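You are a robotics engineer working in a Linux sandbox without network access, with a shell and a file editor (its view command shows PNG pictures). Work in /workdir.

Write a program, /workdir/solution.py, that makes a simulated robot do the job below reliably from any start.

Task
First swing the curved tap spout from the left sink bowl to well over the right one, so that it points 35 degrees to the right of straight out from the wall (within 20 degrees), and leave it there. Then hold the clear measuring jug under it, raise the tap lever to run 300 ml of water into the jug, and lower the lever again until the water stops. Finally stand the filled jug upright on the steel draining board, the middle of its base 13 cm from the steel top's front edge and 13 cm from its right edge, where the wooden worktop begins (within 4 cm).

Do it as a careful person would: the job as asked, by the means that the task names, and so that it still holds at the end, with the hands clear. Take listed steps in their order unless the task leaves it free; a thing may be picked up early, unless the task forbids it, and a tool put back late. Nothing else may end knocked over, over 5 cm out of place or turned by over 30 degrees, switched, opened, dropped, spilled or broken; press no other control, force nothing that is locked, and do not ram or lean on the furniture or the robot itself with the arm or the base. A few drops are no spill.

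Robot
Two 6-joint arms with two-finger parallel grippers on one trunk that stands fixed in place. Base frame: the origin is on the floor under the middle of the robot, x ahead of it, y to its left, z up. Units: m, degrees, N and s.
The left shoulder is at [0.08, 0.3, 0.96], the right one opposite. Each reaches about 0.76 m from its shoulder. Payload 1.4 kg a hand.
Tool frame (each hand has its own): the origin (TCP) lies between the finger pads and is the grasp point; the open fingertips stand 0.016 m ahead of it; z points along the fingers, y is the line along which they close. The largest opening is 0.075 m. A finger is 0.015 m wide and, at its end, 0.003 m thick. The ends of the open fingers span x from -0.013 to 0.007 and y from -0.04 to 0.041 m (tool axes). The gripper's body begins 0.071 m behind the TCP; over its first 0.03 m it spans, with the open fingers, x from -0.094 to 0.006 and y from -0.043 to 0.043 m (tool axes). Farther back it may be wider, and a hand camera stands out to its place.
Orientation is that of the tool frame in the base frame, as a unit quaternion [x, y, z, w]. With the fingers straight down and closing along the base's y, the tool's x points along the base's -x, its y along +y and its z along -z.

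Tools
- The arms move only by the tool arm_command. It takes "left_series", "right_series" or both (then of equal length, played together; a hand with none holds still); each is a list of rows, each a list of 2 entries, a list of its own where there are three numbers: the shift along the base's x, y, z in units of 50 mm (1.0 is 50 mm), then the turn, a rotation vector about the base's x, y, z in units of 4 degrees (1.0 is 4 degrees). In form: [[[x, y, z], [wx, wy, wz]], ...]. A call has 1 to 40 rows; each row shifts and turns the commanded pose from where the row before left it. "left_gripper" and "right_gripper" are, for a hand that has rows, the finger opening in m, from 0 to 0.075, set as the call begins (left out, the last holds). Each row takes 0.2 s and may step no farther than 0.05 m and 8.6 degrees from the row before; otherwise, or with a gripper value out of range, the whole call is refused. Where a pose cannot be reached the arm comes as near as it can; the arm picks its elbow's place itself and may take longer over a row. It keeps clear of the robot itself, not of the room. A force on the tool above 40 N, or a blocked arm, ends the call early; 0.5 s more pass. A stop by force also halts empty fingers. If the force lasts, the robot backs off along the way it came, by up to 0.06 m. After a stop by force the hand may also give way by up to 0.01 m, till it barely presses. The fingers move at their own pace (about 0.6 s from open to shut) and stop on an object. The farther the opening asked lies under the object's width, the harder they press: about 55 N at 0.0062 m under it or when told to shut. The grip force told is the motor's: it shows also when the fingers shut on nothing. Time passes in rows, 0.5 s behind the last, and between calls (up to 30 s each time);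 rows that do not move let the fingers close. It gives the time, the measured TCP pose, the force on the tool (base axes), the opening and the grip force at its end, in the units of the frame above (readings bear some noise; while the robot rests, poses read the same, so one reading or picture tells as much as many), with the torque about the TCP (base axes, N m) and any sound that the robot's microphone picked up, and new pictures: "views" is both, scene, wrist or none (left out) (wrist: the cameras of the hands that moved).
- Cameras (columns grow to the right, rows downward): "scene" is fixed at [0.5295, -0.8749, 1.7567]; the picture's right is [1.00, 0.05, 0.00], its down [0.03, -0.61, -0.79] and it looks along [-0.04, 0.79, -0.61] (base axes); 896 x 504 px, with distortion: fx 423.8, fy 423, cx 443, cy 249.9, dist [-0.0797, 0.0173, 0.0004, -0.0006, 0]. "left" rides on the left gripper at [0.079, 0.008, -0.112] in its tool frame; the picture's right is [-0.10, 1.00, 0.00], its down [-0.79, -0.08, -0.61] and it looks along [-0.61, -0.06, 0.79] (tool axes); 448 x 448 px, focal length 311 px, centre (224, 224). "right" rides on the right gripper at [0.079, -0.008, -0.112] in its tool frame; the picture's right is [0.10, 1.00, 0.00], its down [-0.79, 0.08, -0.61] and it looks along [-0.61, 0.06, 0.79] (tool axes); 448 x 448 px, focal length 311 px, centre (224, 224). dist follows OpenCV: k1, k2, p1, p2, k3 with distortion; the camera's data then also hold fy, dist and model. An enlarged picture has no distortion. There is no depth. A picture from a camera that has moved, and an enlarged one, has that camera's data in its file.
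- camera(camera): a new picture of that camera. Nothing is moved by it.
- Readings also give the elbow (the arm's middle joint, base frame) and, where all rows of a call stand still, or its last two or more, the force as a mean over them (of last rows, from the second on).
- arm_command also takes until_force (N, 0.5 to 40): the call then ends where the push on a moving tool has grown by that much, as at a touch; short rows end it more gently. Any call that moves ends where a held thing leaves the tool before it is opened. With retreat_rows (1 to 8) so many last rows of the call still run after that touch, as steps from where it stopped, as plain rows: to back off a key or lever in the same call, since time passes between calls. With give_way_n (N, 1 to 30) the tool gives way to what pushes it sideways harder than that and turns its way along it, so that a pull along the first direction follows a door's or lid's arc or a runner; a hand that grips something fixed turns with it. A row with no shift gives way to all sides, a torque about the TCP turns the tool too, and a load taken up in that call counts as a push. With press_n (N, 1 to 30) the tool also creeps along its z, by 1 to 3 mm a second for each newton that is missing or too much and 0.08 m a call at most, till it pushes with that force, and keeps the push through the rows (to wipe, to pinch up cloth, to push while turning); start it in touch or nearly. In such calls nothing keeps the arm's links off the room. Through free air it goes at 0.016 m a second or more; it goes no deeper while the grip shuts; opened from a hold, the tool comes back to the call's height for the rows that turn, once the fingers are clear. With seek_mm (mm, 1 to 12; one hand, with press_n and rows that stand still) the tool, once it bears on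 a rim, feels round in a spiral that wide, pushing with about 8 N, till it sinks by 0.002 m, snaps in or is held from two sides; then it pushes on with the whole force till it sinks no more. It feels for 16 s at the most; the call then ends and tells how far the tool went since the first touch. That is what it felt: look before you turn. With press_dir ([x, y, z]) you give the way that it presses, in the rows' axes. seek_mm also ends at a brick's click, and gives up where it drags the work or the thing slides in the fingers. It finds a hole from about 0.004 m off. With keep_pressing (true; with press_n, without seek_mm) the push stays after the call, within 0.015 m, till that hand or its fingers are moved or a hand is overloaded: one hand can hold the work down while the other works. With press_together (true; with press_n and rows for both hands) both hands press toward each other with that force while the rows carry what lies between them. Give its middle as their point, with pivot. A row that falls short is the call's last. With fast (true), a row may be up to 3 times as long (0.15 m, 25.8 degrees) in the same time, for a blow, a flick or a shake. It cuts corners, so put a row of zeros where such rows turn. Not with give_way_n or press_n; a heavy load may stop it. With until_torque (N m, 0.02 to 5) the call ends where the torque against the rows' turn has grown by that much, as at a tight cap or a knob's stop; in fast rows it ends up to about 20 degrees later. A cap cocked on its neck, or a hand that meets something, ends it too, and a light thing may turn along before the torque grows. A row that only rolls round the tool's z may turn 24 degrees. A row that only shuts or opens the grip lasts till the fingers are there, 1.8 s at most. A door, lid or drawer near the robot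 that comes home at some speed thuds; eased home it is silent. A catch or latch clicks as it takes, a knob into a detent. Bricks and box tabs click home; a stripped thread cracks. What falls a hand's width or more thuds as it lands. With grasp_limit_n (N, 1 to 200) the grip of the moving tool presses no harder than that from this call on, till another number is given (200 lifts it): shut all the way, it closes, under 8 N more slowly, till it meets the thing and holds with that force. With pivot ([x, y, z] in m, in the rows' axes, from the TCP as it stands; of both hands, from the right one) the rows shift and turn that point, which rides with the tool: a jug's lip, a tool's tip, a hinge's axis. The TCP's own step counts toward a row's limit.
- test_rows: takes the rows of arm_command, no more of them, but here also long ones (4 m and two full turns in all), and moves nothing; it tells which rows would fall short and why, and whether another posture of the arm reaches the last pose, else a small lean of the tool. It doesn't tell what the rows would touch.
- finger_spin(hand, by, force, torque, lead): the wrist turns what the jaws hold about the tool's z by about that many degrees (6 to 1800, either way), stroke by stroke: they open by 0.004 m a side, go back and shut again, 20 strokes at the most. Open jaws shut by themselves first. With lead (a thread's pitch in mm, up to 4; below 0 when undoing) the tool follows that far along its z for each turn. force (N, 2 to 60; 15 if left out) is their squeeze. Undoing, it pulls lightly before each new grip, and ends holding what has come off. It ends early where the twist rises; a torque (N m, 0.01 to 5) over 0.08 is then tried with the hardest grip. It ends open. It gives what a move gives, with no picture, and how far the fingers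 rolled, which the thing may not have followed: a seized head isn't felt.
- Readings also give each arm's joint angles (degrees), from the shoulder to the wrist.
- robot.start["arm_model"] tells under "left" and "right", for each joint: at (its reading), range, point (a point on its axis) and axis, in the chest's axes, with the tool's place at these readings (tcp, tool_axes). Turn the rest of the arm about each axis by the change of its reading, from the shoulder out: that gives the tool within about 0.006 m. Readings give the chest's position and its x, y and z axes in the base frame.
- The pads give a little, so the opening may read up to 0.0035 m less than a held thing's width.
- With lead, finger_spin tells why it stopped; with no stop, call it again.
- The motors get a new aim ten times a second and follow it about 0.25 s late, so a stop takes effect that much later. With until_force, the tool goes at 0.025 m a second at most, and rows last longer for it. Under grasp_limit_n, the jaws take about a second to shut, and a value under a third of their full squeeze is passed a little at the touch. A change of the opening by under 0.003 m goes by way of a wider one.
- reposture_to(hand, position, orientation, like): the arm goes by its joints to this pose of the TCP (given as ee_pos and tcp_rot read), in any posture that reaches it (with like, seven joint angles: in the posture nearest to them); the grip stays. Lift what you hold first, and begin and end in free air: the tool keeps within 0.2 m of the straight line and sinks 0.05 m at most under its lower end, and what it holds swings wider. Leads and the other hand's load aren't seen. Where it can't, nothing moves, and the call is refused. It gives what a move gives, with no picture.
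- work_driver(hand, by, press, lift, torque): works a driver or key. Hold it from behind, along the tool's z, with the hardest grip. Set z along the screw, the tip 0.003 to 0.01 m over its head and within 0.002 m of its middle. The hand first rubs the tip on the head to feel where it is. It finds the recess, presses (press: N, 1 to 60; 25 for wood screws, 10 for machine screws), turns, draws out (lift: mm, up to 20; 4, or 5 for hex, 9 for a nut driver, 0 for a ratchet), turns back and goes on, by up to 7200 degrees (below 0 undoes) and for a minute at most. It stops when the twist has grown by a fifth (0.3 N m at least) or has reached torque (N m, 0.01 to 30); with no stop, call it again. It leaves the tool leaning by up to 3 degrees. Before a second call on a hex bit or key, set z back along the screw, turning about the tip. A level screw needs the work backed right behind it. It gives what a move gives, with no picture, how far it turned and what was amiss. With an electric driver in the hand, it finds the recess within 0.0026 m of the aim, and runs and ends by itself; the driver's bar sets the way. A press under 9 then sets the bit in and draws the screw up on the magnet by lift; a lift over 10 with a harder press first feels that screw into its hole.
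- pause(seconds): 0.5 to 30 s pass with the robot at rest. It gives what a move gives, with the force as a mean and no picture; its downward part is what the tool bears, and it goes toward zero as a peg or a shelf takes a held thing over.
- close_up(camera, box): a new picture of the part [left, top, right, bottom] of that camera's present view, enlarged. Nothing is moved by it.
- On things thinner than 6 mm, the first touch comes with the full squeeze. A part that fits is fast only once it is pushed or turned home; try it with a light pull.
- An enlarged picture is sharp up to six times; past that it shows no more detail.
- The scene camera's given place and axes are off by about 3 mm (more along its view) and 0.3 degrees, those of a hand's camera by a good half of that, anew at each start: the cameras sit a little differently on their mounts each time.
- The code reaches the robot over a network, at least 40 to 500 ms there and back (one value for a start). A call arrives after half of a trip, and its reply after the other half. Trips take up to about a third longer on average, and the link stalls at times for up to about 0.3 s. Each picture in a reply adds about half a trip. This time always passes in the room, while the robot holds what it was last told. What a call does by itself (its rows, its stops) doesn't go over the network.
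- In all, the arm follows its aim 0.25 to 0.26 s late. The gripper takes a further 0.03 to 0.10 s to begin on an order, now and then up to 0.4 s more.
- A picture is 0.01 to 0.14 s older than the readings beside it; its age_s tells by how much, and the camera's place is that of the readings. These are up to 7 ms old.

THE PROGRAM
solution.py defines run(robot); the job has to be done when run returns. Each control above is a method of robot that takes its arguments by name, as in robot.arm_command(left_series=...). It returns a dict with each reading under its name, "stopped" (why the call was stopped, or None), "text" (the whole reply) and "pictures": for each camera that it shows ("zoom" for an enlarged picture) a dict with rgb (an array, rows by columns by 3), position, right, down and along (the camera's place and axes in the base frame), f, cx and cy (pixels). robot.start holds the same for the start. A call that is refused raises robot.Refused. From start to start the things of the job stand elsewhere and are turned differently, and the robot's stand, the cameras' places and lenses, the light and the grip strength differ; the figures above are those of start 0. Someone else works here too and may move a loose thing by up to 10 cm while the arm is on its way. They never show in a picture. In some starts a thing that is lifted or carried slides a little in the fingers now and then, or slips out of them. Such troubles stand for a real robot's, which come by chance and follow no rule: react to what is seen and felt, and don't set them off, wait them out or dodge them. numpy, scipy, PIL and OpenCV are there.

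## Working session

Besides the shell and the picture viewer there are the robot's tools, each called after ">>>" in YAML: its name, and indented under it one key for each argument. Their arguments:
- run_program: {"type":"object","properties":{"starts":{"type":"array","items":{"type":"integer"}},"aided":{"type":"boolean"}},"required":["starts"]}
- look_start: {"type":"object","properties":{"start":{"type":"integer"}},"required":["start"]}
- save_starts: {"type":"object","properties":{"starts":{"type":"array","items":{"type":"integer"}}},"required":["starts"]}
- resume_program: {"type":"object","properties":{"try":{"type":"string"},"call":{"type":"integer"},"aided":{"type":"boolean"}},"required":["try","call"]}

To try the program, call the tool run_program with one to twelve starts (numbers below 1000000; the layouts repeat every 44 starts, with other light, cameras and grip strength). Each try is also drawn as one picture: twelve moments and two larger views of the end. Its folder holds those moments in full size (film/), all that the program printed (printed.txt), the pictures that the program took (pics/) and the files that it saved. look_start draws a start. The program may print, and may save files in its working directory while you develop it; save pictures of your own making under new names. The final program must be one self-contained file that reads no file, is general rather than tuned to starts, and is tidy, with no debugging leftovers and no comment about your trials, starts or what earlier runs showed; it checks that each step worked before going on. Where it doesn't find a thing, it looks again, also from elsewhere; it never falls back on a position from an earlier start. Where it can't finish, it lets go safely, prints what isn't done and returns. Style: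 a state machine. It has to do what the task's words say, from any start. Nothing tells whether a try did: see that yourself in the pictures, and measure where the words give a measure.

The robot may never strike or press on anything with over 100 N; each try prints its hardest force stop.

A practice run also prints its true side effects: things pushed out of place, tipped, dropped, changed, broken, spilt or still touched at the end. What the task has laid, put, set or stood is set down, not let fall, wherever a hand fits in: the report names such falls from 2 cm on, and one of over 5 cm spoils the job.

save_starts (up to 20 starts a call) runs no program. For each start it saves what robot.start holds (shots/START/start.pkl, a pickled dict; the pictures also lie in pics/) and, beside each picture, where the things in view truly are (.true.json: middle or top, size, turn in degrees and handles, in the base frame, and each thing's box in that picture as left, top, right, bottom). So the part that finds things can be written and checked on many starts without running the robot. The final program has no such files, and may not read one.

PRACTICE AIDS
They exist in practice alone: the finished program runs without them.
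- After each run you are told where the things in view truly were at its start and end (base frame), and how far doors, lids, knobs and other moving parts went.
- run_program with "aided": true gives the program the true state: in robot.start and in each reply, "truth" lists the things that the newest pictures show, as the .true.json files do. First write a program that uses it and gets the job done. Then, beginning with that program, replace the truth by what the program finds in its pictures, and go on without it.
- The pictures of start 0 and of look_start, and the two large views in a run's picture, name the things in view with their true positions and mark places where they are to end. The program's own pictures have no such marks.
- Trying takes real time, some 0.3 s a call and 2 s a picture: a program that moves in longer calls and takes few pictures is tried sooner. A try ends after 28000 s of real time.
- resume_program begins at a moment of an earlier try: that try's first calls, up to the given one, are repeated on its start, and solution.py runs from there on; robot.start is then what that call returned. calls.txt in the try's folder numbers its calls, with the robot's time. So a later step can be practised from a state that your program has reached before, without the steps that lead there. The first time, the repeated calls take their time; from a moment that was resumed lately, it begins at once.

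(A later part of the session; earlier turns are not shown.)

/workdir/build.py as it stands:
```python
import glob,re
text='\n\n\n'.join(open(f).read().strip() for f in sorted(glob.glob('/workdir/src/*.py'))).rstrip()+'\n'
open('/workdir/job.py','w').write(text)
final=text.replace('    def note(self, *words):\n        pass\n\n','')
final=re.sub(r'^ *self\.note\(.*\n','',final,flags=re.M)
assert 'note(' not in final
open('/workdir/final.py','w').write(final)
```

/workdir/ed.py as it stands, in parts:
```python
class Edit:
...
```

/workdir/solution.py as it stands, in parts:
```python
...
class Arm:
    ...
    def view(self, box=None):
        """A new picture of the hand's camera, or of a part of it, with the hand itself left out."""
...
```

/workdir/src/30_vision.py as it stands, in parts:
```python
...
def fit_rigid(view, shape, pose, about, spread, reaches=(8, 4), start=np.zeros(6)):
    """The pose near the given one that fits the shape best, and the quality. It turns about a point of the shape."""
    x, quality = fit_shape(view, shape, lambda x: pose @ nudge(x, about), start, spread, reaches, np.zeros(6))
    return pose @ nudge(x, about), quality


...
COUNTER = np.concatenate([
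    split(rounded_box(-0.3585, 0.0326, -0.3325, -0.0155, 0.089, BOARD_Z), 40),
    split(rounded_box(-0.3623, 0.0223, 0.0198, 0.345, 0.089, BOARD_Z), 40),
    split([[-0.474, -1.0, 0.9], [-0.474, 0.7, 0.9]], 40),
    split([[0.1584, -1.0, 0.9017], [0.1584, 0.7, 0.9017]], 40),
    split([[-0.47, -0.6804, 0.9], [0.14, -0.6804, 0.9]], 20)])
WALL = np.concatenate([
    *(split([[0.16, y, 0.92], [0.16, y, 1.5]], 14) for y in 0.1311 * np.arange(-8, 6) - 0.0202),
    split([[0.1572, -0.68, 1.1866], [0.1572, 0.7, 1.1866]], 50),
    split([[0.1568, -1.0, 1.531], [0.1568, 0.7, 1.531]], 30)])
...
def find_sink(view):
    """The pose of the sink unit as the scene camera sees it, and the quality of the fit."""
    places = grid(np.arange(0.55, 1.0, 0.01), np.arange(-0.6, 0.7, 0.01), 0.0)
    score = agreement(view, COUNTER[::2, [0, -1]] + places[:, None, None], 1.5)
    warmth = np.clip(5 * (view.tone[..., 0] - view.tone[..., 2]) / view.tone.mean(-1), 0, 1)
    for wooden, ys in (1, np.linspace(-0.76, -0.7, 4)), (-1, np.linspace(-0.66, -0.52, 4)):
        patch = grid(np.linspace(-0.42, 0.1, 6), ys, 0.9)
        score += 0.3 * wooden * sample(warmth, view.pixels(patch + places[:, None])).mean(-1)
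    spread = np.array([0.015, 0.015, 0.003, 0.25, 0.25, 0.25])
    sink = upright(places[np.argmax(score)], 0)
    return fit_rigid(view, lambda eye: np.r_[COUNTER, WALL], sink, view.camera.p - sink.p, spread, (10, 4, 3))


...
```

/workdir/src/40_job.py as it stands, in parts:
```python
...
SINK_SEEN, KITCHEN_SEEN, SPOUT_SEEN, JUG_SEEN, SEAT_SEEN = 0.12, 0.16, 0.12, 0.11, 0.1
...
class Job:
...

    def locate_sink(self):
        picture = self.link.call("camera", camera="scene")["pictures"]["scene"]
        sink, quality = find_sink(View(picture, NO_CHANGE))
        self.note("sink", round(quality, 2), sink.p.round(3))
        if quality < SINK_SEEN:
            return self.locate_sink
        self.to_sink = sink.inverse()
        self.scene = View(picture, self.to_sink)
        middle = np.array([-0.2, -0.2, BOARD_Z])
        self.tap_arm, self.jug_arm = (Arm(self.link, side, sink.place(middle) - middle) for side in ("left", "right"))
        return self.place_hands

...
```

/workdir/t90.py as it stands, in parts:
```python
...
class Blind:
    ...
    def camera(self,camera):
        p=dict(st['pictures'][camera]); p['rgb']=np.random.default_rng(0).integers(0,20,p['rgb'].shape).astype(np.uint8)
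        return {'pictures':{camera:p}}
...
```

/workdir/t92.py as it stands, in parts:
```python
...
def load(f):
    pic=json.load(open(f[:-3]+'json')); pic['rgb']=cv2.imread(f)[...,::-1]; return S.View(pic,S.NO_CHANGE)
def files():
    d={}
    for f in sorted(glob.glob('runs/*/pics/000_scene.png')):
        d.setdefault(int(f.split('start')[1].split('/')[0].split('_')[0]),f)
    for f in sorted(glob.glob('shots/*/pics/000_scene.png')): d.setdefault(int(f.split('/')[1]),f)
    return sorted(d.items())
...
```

```bash
cd /workdir && sed -i "s#for f in sorted(glob.glob('runs/\*/pics/000_scene.png')):#for f in sorted(g[:-4]+'png' for g in glob.glob('runs/*/pics/000_scene.json')):#" t92.py && OMP_NUM_THREADS=1 timeout 560 python3 t92.py 2>&1 | tail -32
```

```text
257
 370 L18 cam [0.92 0.6  2.24] q 0.105 y0 0.128 err 13 counter 0.28/151 wall -0.03/190
 268 L 4 cam [0.91 0.3  1.97] q 0.122 y0 0.078 err 10 counter 0.28/155 wall -0.05/152
 217 L41 cam [0.79 0.79 2.25] q 0.174 y0 0.328 err 11 counter 0.28/141 wall 0.09/178
 252 L32 cam [0.87 0.4  1.95] q 0.176 y0 0.078 err 5 counter 0.30/146 wall 0.07/170
 238 L18 cam [0.8  0.36 1.99] q 0.180 y0 0.128 err 4 counter 0.29/150 wall 0.07/164
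 372 L20 cam [0.77 0.62 2.27] q 0.186 y0 0.128 err 11 counter 0.31/146 wall 0.09/183
  17 L17 cam [0.8  0.41 1.97] q 0.187 y0 0.128 err 12 counter 0.31/146 wall 0.08/166
 227 L 7 cam [0.9  0.36 1.96] q 0.188 y0 0.128 err 7 counter 0.31/154 wall 0.06/153

   4 L 4 cam [0.91 0.39 1.92] q 0.320 y0 0.078 err 40 counter 0.22/155 wall 0.40/176
 276 L12 cam [ 0.15 -0.95  2.16] q 0.265 y0 0.328 err 15 counter 0.25/179 wall 0.28/269
 365 L13 cam [ 0.37 -0.78  1.9 ] q 0.277 y0 0.128 err 15 counter 0.26/167 wall 0.29/240
  47 L 3 cam [ 0.27 -0.95  1.72] q 0.284 y0 0.078 err 15 counter 0.26/166 wall 0.31/242
 201 L25 cam [ 0.18 -0.92  1.67] q 0.271 y0 0.128 err 15 counter 0.23/165 wall 0.30/248
 303 L39 cam [ 0.28 -0.65  1.96] q 0.278 y0 0.328 err 14 counter 0.25/171 wall 0.30/246
  34 L34 cam [ 0.14 -1.06  2.06] q 0.281 y0 0.128 err 14 counter 0.26/173 wall 0.30/261
 202 L26 cam [ 0.43 -1.17  1.99] q 0.235 y0 0.128 err 14 counter 0.24/170 wall 0.23/254

 215 L39 cam [ 0.05 -0.69  1.83] q 0.258 y0 0.328 err 7 counter 0.21/179 wall 0.29/275
 291 L27 cam [ 0.03 -0.68  1.82] q 0.261 y0 0.328 err 2 counter 0.21/179 wall 0.29/275
 379 L27 cam [ 0.11 -1.03  2.03] q 0.244 y0 0.328 err 5 counter 0.21/178 wall 0.27/274
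 263 L43 cam [ 0.07 -0.99  1.88] q 0.278 y0 -0.172 err 5 counter 0.21/165 wall 0.32/237
 320 L12 cam [ 0.13 -0.54  2.01] q 0.281 y0 0.328 err 9 counter 0.22/174 wall 0.32/260
   4 L 4 cam [0.91 0.39 1.92] q 0.320 y0 0.078 err 40 counter 0.22/155 wall 0.40/176
 232 L12 cam [ 0.32 -0.86  1.77] q 0.246 y0 0.328 err 6 counter 0.22/170 wall 0.26/253
  35 L35 cam [ 0.02 -0.81  2.22] q 0.261 y0 0.328 err 4 counter 0.22/180 wall 0.29/267

cam x [-0.23  0.16  0.35  0.49  0.57  0.82  0.92]
```

```bash
cd /workdir && cmp solution.py dev/final_082.py && grep -n "np.r_\[COUNTER, WALL\]" src/30_vision.py && python3 - <<'E'
from ed import Edit
rep=Edit('30_vision.py')
rep("""    return fit_rigid(view, lambda eye: np.r_[COUNTER, WALL], sink, view.camera.p - sink.p, spread, (10, 4, 3))
""","""    eye = view.camera.p - sink.p
    wall_edge_on = WALL[0, 0, 0] - eye[0] < 0.25
    pieces = COUNTER if wall_edge_on else np.r_[COUNTER, WALL]
    return fit_rigid(view, lambda _: pieces, sink, eye, spread, (10, 4, 3))
""")
E
python3 build.py && OMP_NUM_THREADS=1 timeout 560 python3 t92.py 2>&1 | head -19; python3 - <<'E'
import pickle,numpy as np
R=pickle.load(open('/workdir/dev/k92.pkl','rb'))
for r in sorted(R,key=lambda r:-r[1][0])[:18]: print(r[0],np.round(r[1],2),f'q {r[2]:.2f} err {r[4]:.0f}')
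E
```

```text
338:    return fit_rigid(view, lambda eye: np.r_[COUNTER, WALL], sink, view.camera.p - sink.p, spread, (10, 4, 3))
257
  56 L12 cam [ 0.52 -0.82  1.84] q 0.228 y0 0.328 err 8 counter 0.24/170 wall 0.22/241
 348 L40 cam [ 0.52 -1.27  1.92] q 0.231 y0 0.078 err 7 counter 0.25/171 wall 0.21/253
 221 L 1 cam [ 0.49 -0.9   1.72] q 0.235 y0 0.328 err 6 counter 0.24/170 wall 0.23/244
 202 L26 cam [ 0.43 -1.17  1.99] q 0.235 y0 0.128 err 14 counter 0.24/170 wall 0.23/254
 265 L 1 cam [ 0.52 -0.83  1.81] q 0.236 y0 0.328 err 10 counter 0.24/170 wall 0.23/242
 206 L30 cam [ 0.54 -0.84  1.85] q 0.238 y0 0.128 err 4 counter 0.25/169 wall 0.23/236
 342 L34 cam [ 0.36 -1.16  2.  ] q 0.239 y0 0.128 err 8 counter 0.24/170 wall 0.24/251
 358 L 6 cam [ 0.57 -0.9   1.74] q 0.239 y0 0.128 err 6 counter 0.26/169 wall 0.22/239

 276 L12 cam [ 0.15 -0.95  2.16] q 0.265 y0 0.328 err 15 counter 0.25/179 wall 0.28/269
 365 L13 cam [ 0.37 -0.78  1.9 ] q 0.277 y0 0.128 err 15 counter 0.26/167 wall 0.29/240
  47 L 3 cam [ 0.27 -0.95  1.72] q 0.284 y0 0.078 err 15 counter 0.26/166 wall 0.31/242
 201 L25 cam [ 0.18 -0.92  1.67] q 0.271 y0 0.128 err 15 counter 0.23/165 wall 0.30/248
 303 L39 cam [ 0.28 -0.65  1.96] q 0.278 y0 0.328 err 14 counter 0.25/171 wall 0.30/246
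  34 L34 cam [ 0.14 -1.06  2.06] q 0.281 y0 0.128 err 14 counter 0.26/173 wall 0.30/261
 202 L26 cam [ 0.43 -1.17  1.99] q 0.235 y0 0.128 err 14 counter 0.24/170 wall 0.23/254
 383 L31 cam [0.02 0.46 1.95] q 0.337 y0 0.328 err 13 counter 0.28/161 wall 0.41/139

370 [0.92 0.6  2.24] q 0.25 err 11
268 [0.91 0.3  1.97] q 0.28 err 8
4 [0.91 0.39 1.92] q 0.26 err 9
227 [0.9  0.36 1.96] q 0.32 err 10
352 [0.89 0.39 1.96] q 0.31 err 8
281 [0.89 0.6  2.25] q 0.35 err 12
21 [0.87 0.33 1.95] q 0.31 err 8
252 [0.87 0.4  1.95] q 0.30 err 5
238 [0.8  0.36 1.99] q 0.30 err 3
328 [0.8  0.47 1.92] q 0.33 err 8
17 [0.8  0.41 1.97] q 0.32 err 12
217 [0.79 0.79 2.25] q 0.29 err 11
235 [0.78 0.68 1.87] q 0.31 err 4
220 [0.77 0.45 1.97] q 0.31 err 7
372 [0.77 0.62 2.27] q 0.31 err 11
23 [0.77 0.65 1.9 ] q 0.32 err 11
270 [0.76 0.49 1.92] q 0.30 err 9
203 [0.71 0.8  1.75] q 0.29 err 10
```

```bash
cd /workdir && python3 - <<'E'
from ed import Edit
rep=Edit('40_job.py')
rep("""    def locate_sink(self):
""","""    def locate_sink(self):
        \"\"\"Finds the sink unit with the scene camera. A fit that stays weak is left to the hands' cameras to check.\"\"\"
""")
rep("        if quality < SINK_SEEN:\n","        if quality < SINK_SEEN and self.visits[self.locate_sink] < 4:\n")
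E
python3 build.py && awk 'length>120' final.py; diff dev/final_082.py final.py; cp final.py solution.py; cp final.py dev/final_087.py
```

```text
665c665,668
<     return fit_rigid(view, lambda eye: np.r_[COUNTER, WALL], sink, view.camera.p - sink.p, spread, (10, 4, 3))
---
>     eye = view.camera.p - sink.p
>     wall_edge_on = WALL[0, 0, 0] - eye[0] < 0.25
>     pieces = COUNTER if wall_edge_on else np.r_[COUNTER, WALL]
>     return fit_rigid(view, lambda _: pieces, sink, eye, spread, (10, 4, 3))
1045a1049
>         """Finds the sink unit with the scene camera. A fit that stays weak is left to the hands' cameras to check."""
1048c1052
<         if quality < SINK_SEEN:
---
>         if quality < SINK_SEEN and self.visits[self.locate_sink] < 4:
```

>>> run_program:
  starts: [370]

```text
start 370: the program ran to its end; ended at 171 s after 77 calls; force stops 0; side effects: none; picture: runs/086_start370/film.png
truly, at the start (base frame, m): tap spout middle [0.753, 0.164, 1.173], turned to -45.0 degrees (shut 35.0, open -45.0); measuring jug middle [0.447, -0.399, 0.969], turned -169.0 degrees; steel draining board top [0.515, -0.37, 0.897], turned -90.0 degrees; power button middle [0.331, -0.564, 0.79], slid to -0.0 (shut 0.0, open 0.002)
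truly, at the end (base frame, m): tap spout middle [0.747, 0.099, 1.173], turned to 33.9 degrees (shut 35.0, open -45.0); measuring jug middle [0.423, -0.412, 0.969], turned 140.0 degrees; steel draining board top [0.515, -0.37, 0.897], turned -90.0 degrees
truly, parts that move: tap spout turns from 35 (shut) to -45 (open) degrees: -45 at the start, -45 to 33.9 on the way, 33.9 at the end; power button slides from 0 (shut) to 2 (open) mm: -0 at the start, -0 to -0 on the way, -0 at the end; tap lever turns from 0 (shut) to 32 (open) degrees: 0 at the start, 0 to 18.7 on the way, -0 at the end; tap mixer knob turns from 0 (shut) to 60 (open) degrees: 0 at the start, -2.4 to 0 on the way, -2.3 at the end
Done. Water seen in the jug: 296 ml.
```

>>> run_program:
  starts: [390,391,392,393,394,395,396,397,398,399,400]

```text
start 390: the program ran to its end; ended at 180 s after 79 calls; force stops 0; side effects: none; picture: runs/087_start390/film.png
truly, at the start (base frame, m): tap spout middle [0.753, 0.164, 1.173], turned to -45.0 degrees (shut 35.0, open -45.0); measuring jug middle [0.4, -0.42, 0.969], turned -173.0 degrees; steel draining board top [0.515, -0.37, 0.897], turned -90.0 degrees; power button middle [0.331, -0.564, 0.79], slid to -0.0 (shut 0.0, open 0.002)
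truly, at the end (base frame, m): tap spout middle [0.748, 0.098, 1.173], turned to 35.4 degrees (shut 35.0, open -45.0); measuring jug middle [0.424, -0.411, 0.969], turned 139.0 degrees; steel draining board top [0.515, -0.37, 0.897], turned -90.0 degrees
truly, parts that move: tap spout turns from 35 (shut) to -45 (open) degrees: -45 at the start, -45 to 35.4 on the way, 35.4 at the end; power button slides from 0 (shut) to 2 (open) mm: -0 at the start, -0 to -0 on the way, -0 at the end; tap lever turns from 0 (shut) to 32 (open) degrees: 0 at the start, 0 to 19 on the way, -0 at the end; tap mixer knob turns from 0 (shut) to 60 (open) degrees: 0 at the start, -1.8 to 0 on the way, -1.7 at the end
Done. Water seen in the jug: 297 ml.

start 391: the program ran to its end; ended at 203 s after 93 calls; force stops 0; side effects: none; picture: runs/087_start391/film.png
truly, at the start (base frame, m): tap spout middle [0.753, 0.364, 1.173], turned to -45.0 degrees (shut 35.0, open -45.0); measuring jug middle [0.44, -0.108, 0.969], turned 102.0 degrees; steel draining board top [0.515, -0.17, 0.897], turned -90.0 degrees; power button middle [0.331, -0.363, 0.79], slid to -0.0 (shut 0.0, open 0.002)
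truly, at the end (base frame, m): tap spout middle [0.747, 0.299, 1.173], turned to 33.3 degrees (shut 35.0, open -45.0); measuring jug middle [0.42, -0.219, 0.969], turned 170.0 degrees; steel draining board top [0.515, -0.17, 0.897], turned -90.0 degrees; tap lever middle [0.791, 0.387, 1.007], turned to -0.0 degrees (shut 0.0, open 32.0)
truly, parts that move: tap spout turns from 35 (shut) to -45 (open) degrees: -45 at the start, -45 to 33.3 on the way, 33.3 at the end; power button slides from 0 (shut) to 2 (open) mm: -0 at the start, -0 to -0 on the way, -0 at the end; tap lever turns from 0 (shut) to 32 (open) degrees: 0 at the start, 0 to 18.1 on the way, -0 at the end; tap mixer knob turns from 0 (shut) to 60 (open) degrees: 0 at the start, -1.7 to 0.1 on the way, -1.5 at the end
Done. Water seen in the jug: 299 ml.

start 392: the program ran to its end; ended at 214 s after 96 calls; force stops 0; side effects: none; picture: runs/087_start392/film.png
truly, at the start (base frame, m): tap spout middle [0.753, 0.114, 1.173], turned to -45.0 degrees (shut 35.0, open -45.0); measuring jug middle [0.585, -0.328, 0.969], turned 90.0 degrees; steel draining board top [0.515, -0.42, 0.897], turned -90.0 degrees; power button middle [0.331, -0.614, 0.79], slid to -0.0 (shut 0.0, open 0.002)
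truly, at the end (base frame, m): tap spout middle [0.748, 0.048, 1.173], turned to 35.3 degrees (shut 35.0, open -45.0); measuring jug middle [0.421, -0.459, 0.969], turned 134.0 degrees; steel draining board top [0.515, -0.42, 0.897], turned -90.0 degrees
truly, parts that move: tap spout turns from 35 (shut) to -45 (open) degrees: -45 at the start, -45 to 35.3 on the way, 35.3 at the end; power button slides from 0 (shut) to 2 (open) mm: -0 at the start, -0 to -0 on the way, -0 at the end; tap lever turns from 0 (shut) to 32 (open) degrees: 0 at the start, 0 to 18.7 on the way, -0 at the end; tap mixer knob turns from 0 (shut) to 60 (open) degrees: 0 at the start, -2 to 0 on the way, -1.7 at the end
Done. Water seen in the jug: 298 ml.

start 393: the program ran to its end; ended at 226 s after 99 calls; force stops 0; side effects: none; picture: runs/087_start393/film.png
truly, at the start (base frame, m): tap spout middle [0.753, 0.364, 1.173], turned to -45.0 degrees (shut 35.0, open -45.0); measuring jug middle [0.575, -0.168, 0.969], turned 141.0 degrees; steel draining board top [0.515, -0.17, 0.897], turned -90.0 degrees; power button middle [0.331, -0.363, 0.79], slid to -0.0 (shut 0.0, open 0.002); tumbler middle [0.52, -0.61, 0.946], turned -90.0 degrees
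truly, at the end (base frame, m): tap spout middle [0.747, 0.298, 1.173], turned to 34.3 degrees (shut 35.0, open -45.0); measuring jug middle [0.42, -0.219, 0.969], turned 170.0 degrees; steel draining board top [0.515, -0.17, 0.897], turned -90.0 degrees; tap lever middle [0.791, 0.387, 1.007], turned to -0.0 degrees (shut 0.0, open 32.0)
truly, parts that move: tap spout turns from 35 (shut) to -45 (open) degrees: -45 at the start, -45 to 34.3 on the way, 34.3 at the end; power button slides from 0 (shut) to 2 (open) mm: -0 at the start, -0 to -0 on the way, -0 at the end; tap lever turns from 0 (shut) to 32 (open) degrees: 0 at the start, 0 to 18.7 on the way, -0 at the end; tap mixer knob turns from 0 (shut) to 60 (open) degrees: 0 at the start, -1.6 to 0.5 on the way, -1.5 at the end
Done. Water seen in the jug: 296 ml.

start 394: the program ran to its end; ended at 247 s after 107 calls; force stops 0; side effects: none; picture: runs/087_start394/film.png
truly, at the start (base frame, m): tap spout middle [0.753, 0.114, 1.173], turned to -45.0 degrees (shut 35.0, open -45.0); measuring jug middle [0.446, -0.357, 0.969], turned 17.0 degrees; steel draining board top [0.515, -0.42, 0.897], turned -90.0 degrees; power button middle [0.331, -0.614, 0.79], slid to -0.0 (shut 0.0, open 0.002); tap mixer knob middle [0.79, 0.143, 0.96], turned to 0.0 degrees (shut 0.0, open 60.0); wire drying rack middle [0.675, 0.603, 0.907], turned -90.0 degrees; tap lever middle [0.79, 0.137, 1.007], turned to 0.0 degrees (shut 0.0, open 32.0); left sink door middle [0.344, 0.366, 0.503], turned to 0.0 degrees (shut 0.0, open 105.0)
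truly, at the end (base frame, m): tap spout middle [0.747, 0.049, 1.173], turned to 33.4 degrees (shut 35.0, open -45.0); measuring jug middle [0.424, -0.46, 0.969], turned 134.0 degrees; steel draining board top [0.515, -0.42, 0.897], turned -90.0 degrees
truly, parts that move: tap spout turns from 35 (shut) to -45 (open) degrees: -45 at the start, -45 to 33.4 on the way, 33.4 at the end; power button slides from 0 (shut) to 2 (open) mm: -0 at the start, -0 to -0 on the way, -0 at the end; tap mixer knob turns from 0 (shut) to 60 (open) degrees: 0 at the start, -2.1 to 0 on the way, -0.8 at the end; tap lever turns from 0 (shut) to 32 (open) degrees: 0 at the start, 0 to 17.8 on the way, -0 at the end; left sink door turns from 0 (shut) to 105 (open) degrees: 0 at the start, 0 to 0 on the way, 0 at the end
Done. Water seen in the jug: 299 ml.

start 395: the program ran to its end; ended at 15 s after 6 calls; force stops 0; side effects: none; picture: runs/087_start395/film.png
truly, at the start (base frame, m): tap spout middle [0.753, -0.136, 1.173], turned to -45.0 degrees (shut 35.0, open -45.0); measuring jug middle [0.573, -0.588, 0.969], turned -174.0 degrees; steel draining board top [0.515, -0.67, 0.897], turned -90.0 degrees; sink plug middle [0.52, 0.59, 0.915], turned -90.0 degrees; tap mixer knob middle [0.79, -0.107, 0.96], turned to 0.0 degrees (shut 0.0, open 60.0); tap lever middle [0.79, -0.113, 1.007], turned to 0.0 degrees (shut 0.0, open 32.0); dish soap bottle middle [0.863, -0.236, 0.987], turned -43.0 degrees; sponge cloth middle [0.797, -0.571, 0.899]; bottle cap middle [0.863, -0.236, 1.07], turned -43.0 degrees; right sink door middle [0.344, -0.445, 0.503], turned to 0.0 degrees (shut 0.0, open 105.0); dish soap bottle middle [0.895, -0.176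, 0.984], turned -52.0 degrees; scouring sponge middle [0.857, -0.547, 0.924]
truly, at the end (base frame, m): tap spout middle [0.753, -0.136, 1.173], turned to -45.0 degrees (shut 35.0, open -45.0); measuring jug middle [0.573, -0.588, 0.969], turned -174.0 degrees; steel draining board top [0.515, -0.67, 0.897], turned -90.0 degrees; wire drying rack middle [0.675, 0.353, 0.907], turned -90.0 degrees
truly, parts that move: tap spout turns from 35 (shut) to -45 (open) degrees: -45 at the start, -45 to -45 on the way, -45 at the end; tap mixer knob turns from 0 (shut) to 60 (open) degrees: 0 at the start, 0 to 0 on the way, 0 at the end; tap lever turns from 0 (shut) to 32 (open) degrees: 0 at the start, 0 to 0 on the way, 0 at the end; right sink door turns from 0 (shut) to 105 (open) degrees: 0 at the start, 0 to 0 on the way, 0 at the end
Can't go on: the lever is far out of the free hand's reach.
Not done: swinging the spout over the right bowl; running 300 ml into the jug; standing the jug at its place on the board. Water seen in the jug: 0 ml.

start 396: the program ran to its end; ended at 249 s after 100 calls; force stops 0; side effects: none; picture: runs/087_start396/film.png
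truly, at the start (base frame, m): tap spout middle [0.753, 0.264, 1.173], turned to -45.0 degrees (shut 35.0, open -45.0); measuring jug middle [0.559, -0.337, 0.969], turned -93.0 degrees; steel draining board top [0.515, -0.27, 0.897], turned -90.0 degrees; power button middle [0.331, -0.463, 0.79], slid to -0.0 (shut 0.0, open 0.002); tumbler middle [0.52, -0.71, 0.946], turned -90.0 degrees
truly, at the end (base frame, m): tap spout middle [0.747, 0.198, 1.173], turned to 34.2 degrees (shut 35.0, open -45.0); measuring jug middle [0.422, -0.318, 0.969], turned 154.0 degrees; steel draining board top [0.515, -0.27, 0.897], turned -90.0 degrees; tap lever middle [0.791, 0.287, 1.007], turned to -0.0 degrees (shut 0.0, open 32.0)
truly, parts that move: tap spout turns from 35 (shut) to -45 (open) degrees: -45 at the start, -45 to 34.2 on the way, 34.2 at the end; power button slides from 0 (shut) to 2 (open) mm: -0 at the start, -0 to -0 on the way, -0 at the end; tap lever turns from 0 (shut) to 32 (open) degrees: 0 at the start, 0 to 18.6 on the way, -0 at the end; tap mixer knob turns from 0 (shut) to 60 (open) degrees: 0 at the start, -1.1 to 0 on the way, -1.1 at the end
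Done. Water seen in the jug: 305 ml.

start 397: the program ran to its end; ended at 208 s after 87 calls; force stops 0; side effects: none; picture: runs/087_start397/film.png
truly, at the start (base frame, m): tap spout middle [0.753, 0.364, 1.173], turned to -45.0 degrees (shut 35.0, open -45.0); measuring jug middle [0.469, -0.202, 0.969], turned 77.0 degrees; steel draining board top [0.515, -0.17, 0.897], turned -90.0 degrees; power button middle [0.331, -0.363, 0.79], slid to -0.0 (shut 0.0, open 0.002)
truly, at the end (base frame, m): tap spout middle [0.747, 0.298, 1.173], turned to 34.5 degrees (shut 35.0, open -45.0); measuring jug middle [0.422, -0.216, 0.969], turned 169.0 degrees; steel draining board top [0.515, -0.17, 0.897], turned -90.0 degrees; tap lever middle [0.79, 0.387, 1.007], turned to 0.0 degrees (shut 0.0, open 32.0)
truly, parts that move: tap spout turns from 35 (shut) to -45 (open) degrees: -45 at the start, -45 to 34.5 on the way, 34.5 at the end; power button slides from 0 (shut) to 2 (open) mm: -0 at the start, -0 to -0 on the way, -0 at the end; tap lever turns from 0 (shut) to 32 (open) degrees: 0 at the start, 0 to 0 on the way, 0 at the end; tap mixer knob turns from 0 (shut) to 60 (open) degrees: 0 at the start, 0 to 0 on the way, 0 at the end
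Can't go on: the fingertips don't get round the lever.
Not done: running 300 ml into the jug; standing the jug at its place on the board. Water seen in the jug: 0 ml.

start 398: the program ran to its end; ended at 188 s after 80 calls; force stops 0; side effects: none; picture: runs/087_start398/film.png
truly, at the start (base frame, m): tap spout middle [0.753, 0.114, 1.173], turned to -45.0 degrees (shut 35.0, open -45.0); measuring jug middle [0.528, -0.5, 0.969], turned 136.0 degrees; steel draining board top [0.515, -0.42, 0.897], turned -90.0 degrees; power button middle [0.331, -0.614, 0.79], slid to -0.0 (shut 0.0, open 0.002)
truly, at the end (base frame, m): tap spout middle [0.748, 0.048, 1.173], turned to 35.3 degrees (shut 35.0, open -45.0); measuring jug middle [0.422, -0.46, 0.969], turned 134.0 degrees
truly, parts that move: tap spout turns from 35 (shut) to -45 (open) degrees: -45 at the start, -45 to 35.3 on the way, 35.3 at the end; power button slides from 0 (shut) to 2 (open) mm: -0 at the start, -0 to -0 on the way, -0 at the end; tap lever turns from 0 (shut) to 32 (open) degrees: 0 at the start, 0 to 18.6 on the way, -0 at the end; tap mixer knob turns from 0 (shut) to 60 (open) degrees: 0 at the start, -1 to 0 on the way, -0.5 at the end
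Done. Water seen in the jug: 295 ml.

start 399: the program ran to its end; ended at 228 s after 98 calls; force stops 0; side effects: none; picture: runs/087_start399/film.png
truly, at the start (base frame, m): tap spout middle [0.753, 0.114, 1.173], turned to -45.0 degrees (shut 35.0, open -45.0); measuring jug middle [0.505, -0.46, 0.969], turned 50.0 degrees; steel draining board top [0.515, -0.42, 0.897], turned -90.0 degrees; power button middle [0.331, -0.614, 0.79], slid to -0.0 (shut 0.0, open 0.002)
truly, at the end (base frame, m): tap spout middle [0.748, 0.048, 1.173], turned to 35.0 degrees (shut 35.0, open -45.0); measuring jug middle [0.421, -0.456, 0.969], turned 133.0 degrees; steel draining board top [0.515, -0.42, 0.897], turned -90.0 degrees
truly, parts that move: tap spout turns from 35 (shut) to -45 (open) degrees: -45 at the start, -45 to 35 on the way, 35 at the end; power button slides from 0 (shut) to 2 (open) mm: -0 at the start, -0 to -0 on the way, -0 at the end; tap lever turns from 0 (shut) to 32 (open) degrees: 0 at the start, 0 to 19.6 on the way, -0 at the end; tap mixer knob turns from 0 (shut) to 60 (open) degrees: 0 at the start, -1.4 to 0 on the way, -1 at the end
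Done. Water seen in the jug: 299 ml.

start 400: the program ran to its end; ended at 205 s after 91 calls; force stops 0; side effects: none; picture: runs/087_start400/film.png
truly, at the start (base frame, m): tap spout middle [0.753, 0.114, 1.173], turned to -45.0 degrees (shut 35.0, open -45.0); measuring jug middle [0.41, -0.476, 0.969], turned -124.0 degrees; steel draining board top [0.515, -0.42, 0.897], turned -90.0 degrees; power button middle [0.331, -0.614, 0.79], slid to -0.0 (shut 0.0, open 0.002)
truly, at the end (base frame, m): tap spout middle [0.747, 0.049, 1.173], turned to 33.7 degrees (shut 35.0, open -45.0); measuring jug middle [0.423, -0.461, 0.969], turned 134.0 degrees; steel draining board top [0.515, -0.42, 0.897], turned -90.0 degrees
truly, parts that move: tap spout turns from 35 (shut) to -45 (open) degrees: -45 at the start, -45 to 33.7 on the way, 33.7 at the end; power button slides from 0 (shut) to 2 (open) mm: -0 at the start, -0 to -0 on the way, -0 at the end; tap lever turns from 0 (shut) to 32 (open) degrees: 0 at the start, 0 to 19.3 on the way, -0 at the end; tap mixer knob turns from 0 (shut) to 60 (open) degrees: 0 at the start, -1.3 to 0 on the way, -0.9 at the end
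Done. Water seen in the jug: 303 ml.
```

>>> run_program:
  starts: [401,402,403,404,405,406,407,408,409,410,411]

```text
start 401: the program ran to its end; ended at 201 s after 78 calls; force stops 0; side effects: none; picture: runs/088_start401/film.png
truly, at the start (base frame, m): tap spout middle [0.753, 0.114, 1.173], turned to -45.0 degrees (shut 35.0, open -45.0); measuring jug middle [0.44, -0.419, 0.969], turned 137.0 degrees; steel draining board top [0.515, -0.42, 0.897], turned -90.0 degrees; power button middle [0.331, -0.614, 0.79], slid to -0.0 (shut 0.0, open 0.002)
truly, at the end (base frame, m): tap spout middle [0.748, 0.048, 1.173], turned to 35.1 degrees (shut 35.0, open -45.0); measuring jug middle [0.423, -0.461, 0.969], turned 134.0 degrees; steel draining board top [0.515, -0.42, 0.897], turned -90.0 degrees; wire drying rack middle [0.675, 0.603, 0.907], turned -90.0 degrees
truly, parts that move: tap spout turns from 35 (shut) to -45 (open) degrees: -45 at the start, -45 to 35.1 on the way, 35.1 at the end; power button slides from 0 (shut) to 2 (open) mm: -0 at the start, -0 to -0 on the way, -0 at the end; tap lever turns from 0 (shut) to 32 (open) degrees: 0 at the start, 0 to 18.2 on the way, -0 at the end; tap mixer knob turns from 0 (shut) to 60 (open) degrees: 0 at the start, -1.8 to 0 on the way, -1.4 at the end
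Done. Water seen in the jug: 296 ml.

start 402: the program ran to its end; ended at 186 s after 79 calls; force stops 0; side effects: none; picture: runs/088_start402/film.png
truly, at the start (base frame, m): tap spout middle [0.753, 0.164, 1.173], turned to -45.0 degrees (shut 35.0, open -45.0); measuring jug middle [0.531, -0.336, 0.969], turned -167.0 degrees; steel draining board top [0.515, -0.37, 0.897], turned -90.0 degrees; power button middle [0.331, -0.564, 0.79], slid to -0.0 (shut 0.0, open 0.002); tap mixer knob middle [0.79, 0.193, 0.96], turned to 0.0 degrees (shut 0.0, open 60.0); tap lever middle [0.79, 0.187, 1.007], turned to 0.0 degrees (shut 0.0, open 32.0); wire drying rack middle [0.675, 0.653, 0.907], turned -90.0 degrees; left sink door middle [0.344, 0.416, 0.503], turned to 0.0 degrees (shut 0.0, open 105.0); dish soap bottle middle [0.895, 0.124, 0.984], turned -52.0 degrees; dish soap bottle middle [0.863, 0.064, 0.987], turned -43.0 degrees
truly, at the end (base frame, m): tap spout middle [0.747, 0.099, 1.173], turned to 34.1 degrees (shut 35.0, open -45.0); measuring jug middle [0.421, -0.41, 0.969], turned 140.0 degrees; steel draining board top [0.515, -0.37, 0.897], turned -90.0 degrees
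truly, parts that move: tap spout turns from 35 (shut) to -45 (open) degrees: -45 at the start, -45 to 34.1 on the way, 34.1 at the end; power button slides from 0 (shut) to 2 (open) mm: -0 at the start, -0 to -0 on the way, -0 at the end; tap mixer knob turns from 0 (shut) to 60 (open) degrees: 0 at the start, -2.2 to 0 on the way, -2.2 at the end; tap lever turns from 0 (shut) to 32 (open) degrees: 0 at the start, 0 to 18.6 on the way, -0 at the end; left sink door turns from 0 (shut) to 105 (open) degrees: 0 at the start, 0 to 0 on the way, 0 at the end
Done. Water seen in the jug: 300 ml.

start 403: the program ran to its end; ended at 200 s after 92 calls; force stops 0; side effects: none; picture: runs/088_start403/film.png
truly, at the start (base frame, m): tap spout middle [0.753, 0.164, 1.173], turned to -45.0 degrees (shut 35.0, open -45.0); measuring jug middle [0.455, -0.401, 0.969], turned -150.0 degrees; steel draining board top [0.515, -0.37, 0.897], turned -90.0 degrees; power button middle [0.331, -0.564, 0.79], slid to -0.0 (shut 0.0, open 0.002)
truly, at the end (base frame, m): tap spout middle [0.747, 0.098, 1.173], turned to 34.1 degrees (shut 35.0, open -45.0); measuring jug middle [0.426, -0.416, 0.969], turned 138.0 degrees; steel draining board top [0.515, -0.37, 0.897], turned -90.0 degrees
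truly, parts that move: tap spout turns from 35 (shut) to -45 (open) degrees: -45 at the start, -45 to 34.1 on the way, 34.1 at the end; power button slides from 0 (shut) to 2 (open) mm: -0 at the start, -0 to -0 on the way, -0 at the end; tap lever turns from 0 (shut) to 32 (open) degrees: 0 at the start, 0 to 18.4 on the way, -0 at the end; tap mixer knob turns from 0 (shut) to 60 (open) degrees: 0 at the start, -1.5 to 0 on the way, -0.7 at the end
Done. Water seen in the jug: 300 ml.

start 404: the program ran to its end; ended at 184 s after 77 calls; force stops 0; side effects: none; picture: runs/088_start404/film.png
truly, at the start (base frame, m): tap spout middle [0.753, 0.164, 1.173], turned to -45.0 degrees (shut 35.0, open -45.0); measuring jug middle [0.478, -0.263, 0.969], turned 174.0 degrees; steel draining board top [0.515, -0.37, 0.897], turned -90.0 degrees; power button middle [0.331, -0.564, 0.79], slid to -0.0 (shut 0.0, open 0.002)
truly, at the end (base frame, m): tap spout middle [0.748, 0.097, 1.173], turned to 36.1 degrees (shut 35.0, open -45.0); measuring jug middle [0.423, -0.411, 0.969], turned 139.0 degrees; steel draining board top [0.515, -0.37, 0.897], turned -90.0 degrees
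truly, parts that move: tap spout turns from 35 (shut) to -45 (open) degrees: -45 at the start, -45 to 36.1 on the way, 36.1 at the end; power button slides from 0 (shut) to 2 (open) mm: -0 at the start, -0 to -0 on the way, -0 at the end; tap lever turns from 0 (shut) to 32 (open) degrees: 0 at the start, 0 to 18.4 on the way, -0 at the end; tap mixer knob turns from 0 (shut) to 60 (open) degrees: 0 at the start, -1.6 to 0 on the way, -1.5 at the end
Done. Water seen in the jug: 300 ml.

start 405: the program ran to its end; ended at 225 s after 107 calls; force stops 0; side effects: none; picture: runs/088_start405/film.png
truly, at the start (base frame, m): tap spout middle [0.753, 0.164, 1.173], turned to -45.0 degrees (shut 35.0, open -45.0); measuring jug middle [0.449, -0.376, 0.969], turned 36.0 degrees; steel draining board top [0.515, -0.37, 0.897], turned -90.0 degrees; power button middle [0.331, -0.564, 0.79], slid to -0.0 (shut 0.0, open 0.002)
truly, at the end (base frame, m): tap spout middle [0.747, 0.098, 1.173], turned to 34.1 degrees (shut 35.0, open -45.0); measuring jug middle [0.424, -0.41, 0.969], turned 140.0 degrees; steel draining board top [0.515, -0.37, 0.897], turned -90.0 degrees
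truly, parts that move: tap spout turns from 35 (shut) to -45 (open) degrees: -45 at the start, -45 to 34.1 on the way, 34.1 at the end; power button slides from 0 (shut) to 2 (open) mm: -0 at the start, -0 to -0 on the way, -0 at the end; tap lever turns from 0 (shut) to 32 (open) degrees: 0 at the start, 0 to 18.9 on the way, -0 at the end; tap mixer knob turns from 0 (shut) to 60 (open) degrees: 0 at the start, -1.5 to 0 on the way, -1.5 at the end
Done. Water seen in the jug: 303 ml.

start 406: the program ran to its end; ended at 252 s after 105 calls; force stops 0; side effects: none; picture: runs/088_start406/film.png
truly, at the start (base frame, m): tap spout middle [0.753, 0.164, 1.173], turned to -45.0 degrees (shut 35.0, open -45.0); measuring jug middle [0.488, -0.409, 0.969], turned -4.0 degrees; steel draining board top [0.515, -0.37, 0.897], turned -90.0 degrees; power button middle [0.331, -0.564, 0.79], slid to -0.0 (shut 0.0, open 0.002)
truly, at the end (base frame, m): tap spout middle [0.747, 0.098, 1.173], turned to 34.6 degrees (shut 35.0, open -45.0); measuring jug middle [0.426, -0.413, 0.969], turned 140.0 degrees; steel draining board top [0.515, -0.37, 0.897], turned -90.0 degrees
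truly, parts that move: tap spout turns from 35 (shut) to -45 (open) degrees: -45 at the start, -45 to 34.6 on the way, 34.6 at the end; power button slides from 0 (shut) to 2 (open) mm: -0 at the start, -0 to -0 on the way, -0 at the end; tap lever turns from 0 (shut) to 32 (open) degrees: 0 at the start, 0 to 18.8 on the way, -0 at the end; tap mixer knob turns from 0 (shut) to 60 (open) degrees: 0 at the start, -1.6 to 0 on the way, -1.3 at the end
Done. Water seen in the jug: 304 ml.

start 407: the program ran to its end; ended at 218 s after 101 calls; force stops 0; side effects: none; picture: runs/088_start407/film.png
truly, at the start (base frame, m): tap spout middle [0.753, 0.164, 1.173], turned to -45.0 degrees (shut 35.0, open -45.0); measuring jug middle [0.57, -0.323, 0.969], turned 83.0 degrees; steel draining board top [0.515, -0.37, 0.897], turned -90.0 degrees; power button middle [0.331, -0.564, 0.79], slid to -0.0 (shut 0.0, open 0.002)
truly, at the end (base frame, m): tap spout middle [0.748, 0.098, 1.173], turned to 35.4 degrees (shut 35.0, open -45.0); measuring jug middle [0.424, -0.412, 0.969], turned 140.0 degrees; steel draining board top [0.515, -0.37, 0.897], turned -90.0 degrees
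truly, parts that move: tap spout turns from 35 (shut) to -45 (open) degrees: -45 at the start, -45 to 35.4 on the way, 35.4 at the end; power button slides from 0 (shut) to 2 (open) mm: -0 at the start, -0 to -0 on the way, -0 at the end; tap lever turns from 0 (shut) to 32 (open) degrees: 0 at the start, 0 to 19 on the way, -0 at the end; tap mixer knob turns from 0 (shut) to 60 (open) degrees: 0 at the start, -1.3 to 0 on the way, -1.2 at the end
Done. Water seen in the jug: 302 ml.

start 408: the program ran to its end; ended at 199 s after 92 calls; force stops 0; side effects: none; picture: runs/088_start408/film.png
truly, at the start (base frame, m): tap spout middle [0.753, 0.364, 1.173], turned to -45.0 degrees (shut 35.0, open -45.0); measuring jug middle [0.378, -0.171, 0.971], turned 99.0 degrees; steel draining board top [0.515, -0.17, 0.897], turned -90.0 degrees; power button middle [0.331, -0.363, 0.79], slid to -0.0 (shut 0.0, open 0.002); tumbler middle [0.52, -0.61, 0.946], turned -90.0 degrees; mug middle [0.48, -0.77, 0.947], turned 150.0 degrees
truly, at the end (base frame, m): tap spout middle [0.747, 0.299, 1.173], turned to 33.8 degrees (shut 35.0, open -45.0); measuring jug middle [0.42, -0.221, 0.969], turned 172.0 degrees; steel draining board top [0.515, -0.17, 0.897], turned -90.0 degrees; tap lever middle [0.791, 0.387, 1.007], turned to -0.0 degrees (shut 0.0, open 32.0)
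truly, parts that move: tap spout turns from 35 (shut) to -45 (open) degrees: -45 at the start, -45 to 33.8 on the way, 33.8 at the end; power button slides from 0 (shut) to 2 (open) mm: -0 at the start, -0 to -0 on the way, -0 at the end; tap lever turns from 0 (shut) to 32 (open) degrees: 0 at the start, 0 to 18.8 on the way, -0 at the end; tap mixer knob turns from 0 (shut) to 60 (open) degrees: 0 at the start, -1.8 to 0 on the way, -1.7 at the end; start button slides from 0 (shut) to 2 (open) mm: -0 at the start, -0 to -0 on the way, -0 at the end
Done. Water seen in the jug: 302 ml.

start 409: the program ran to its end; ended at 243 s after 91 calls; force stops 0; side effects: none; picture: runs/088_start409/film.png
truly, at the start (base frame, m): tap spout middle [0.753, 0.164, 1.173], turned to -45.0 degrees (shut 35.0, open -45.0); measuring jug middle [0.476, -0.41, 0.969], turned 67.0 degrees; steel draining board top [0.515, -0.37, 0.897], turned -90.0 degrees; power button middle [0.331, -0.564, 0.79], slid to -0.0 (shut 0.0, open 0.002)
truly, at the end (base frame, m): tap spout middle [0.747, 0.098, 1.173], turned to 34.6 degrees (shut 35.0, open -45.0); measuring jug middle [0.422, -0.411, 0.969], turned 141.0 degrees; steel draining board top [0.515, -0.37, 0.897], turned -90.0 degrees
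truly, parts that move: tap spout turns from 35 (shut) to -45 (open) degrees: -45 at the start, -45 to 34.6 on the way, 34.6 at the end; power button slides from 0 (shut) to 2 (open) mm: -0 at the start, -0 to -0 on the way, -0 at the end; tap lever turns from 0 (shut) to 32 (open) degrees: 0 at the start, 0 to 18 on the way, -0 at the end; tap mixer knob turns from 0 (shut) to 60 (open) degrees: 0 at the start, -1.4 to 0 on the way, -0.3 at the end
Done. Water seen in the jug: 296 ml.

start 410: the program ran to its end; ended at 175 s after 78 calls; force stops 0; side effects: none; picture: runs/088_start410/film.png
truly, at the start (base frame, m): tap spout middle [0.753, 0.164, 1.173], turned to -45.0 degrees (shut 35.0, open -45.0); measuring jug middle [0.579, -0.37, 0.969], turned 144.0 degrees; steel draining board top [0.515, -0.37, 0.897], turned -90.0 degrees; power button middle [0.331, -0.564, 0.79], slid to -0.0 (shut 0.0, open 0.002)
truly, at the end (base frame, m): tap spout middle [0.747, 0.098, 1.173], turned to 34.6 degrees (shut 35.0, open -45.0); measuring jug middle [0.425, -0.411, 0.969], turned 140.0 degrees; steel draining board top [0.515, -0.37, 0.897], turned -90.0 degrees
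truly, parts that move: tap spout turns from 35 (shut) to -45 (open) degrees: -45 at the start, -45 to 34.6 on the way, 34.6 at the end; power button slides from 0 (shut) to 2 (open) mm: -0 at the start, -0 to -0 on the way, -0 at the end; tap lever turns from 0 (shut) to 32 (open) degrees: 0 at the start, 0 to 18.5 on the way, -0 at the end; tap mixer knob turns from 0 (shut) to 60 (open) degrees: 0 at the start, -2 to 0 on the way, -1.8 at the end
Done. Water seen in the jug: 297 ml.

start 411: the program ran to its end; ended at 221 s after 93 calls; force stops 0; side effects: none; picture: runs/088_start411/film.png
truly, at the start (base frame, m): tap spout middle [0.753, 0.364, 1.173], turned to -45.0 degrees (shut 35.0, open -45.0); measuring jug middle [0.403, -0.216, 0.969], turned -110.0 degrees; steel draining board top [0.515, -0.17, 0.897], turned -90.0 degrees; power button middle [0.331, -0.363, 0.79], slid to -0.0 (shut 0.0, open 0.002); tumbler middle [0.52, -0.61, 0.946], turned -90.0 degrees; mug middle [0.48, -0.77, 0.947], turned 150.0 degrees
truly, at the end (base frame, m): tap spout middle [0.747, 0.299, 1.173], turned to 33.6 degrees (shut 35.0, open -45.0); measuring jug middle [0.422, -0.216, 0.969], turned 171.0 degrees; steel draining board top [0.515, -0.17, 0.897], turned -90.0 degrees; power button middle [0.331, -0.363, 0.79], slid to -0.0 (shut 0.0, open 0.002); tap lever middle [0.79, 0.387, 1.007], turned to -0.0 degrees (shut 0.0, open 32.0)
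truly, parts that move: tap spout turns from 35 (shut) to -45 (open) degrees: -45 at the start, -45 to 33.6 on the way, 33.6 at the end; power button slides from 0 (shut) to 2 (open) mm: -0 at the start, -0 to -0 on the way, -0 at the end; tap lever turns from 0 (shut) to 32 (open) degrees: 0 at the start, 0 to 18.3 on the way, -0 at the end; tap mixer knob turns from 0 (shut) to 60 (open) degrees: 0 at the start, 0 to 0.4 on the way, 0.2 at the end
Done. Water seen in the jug: 299 ml.
```

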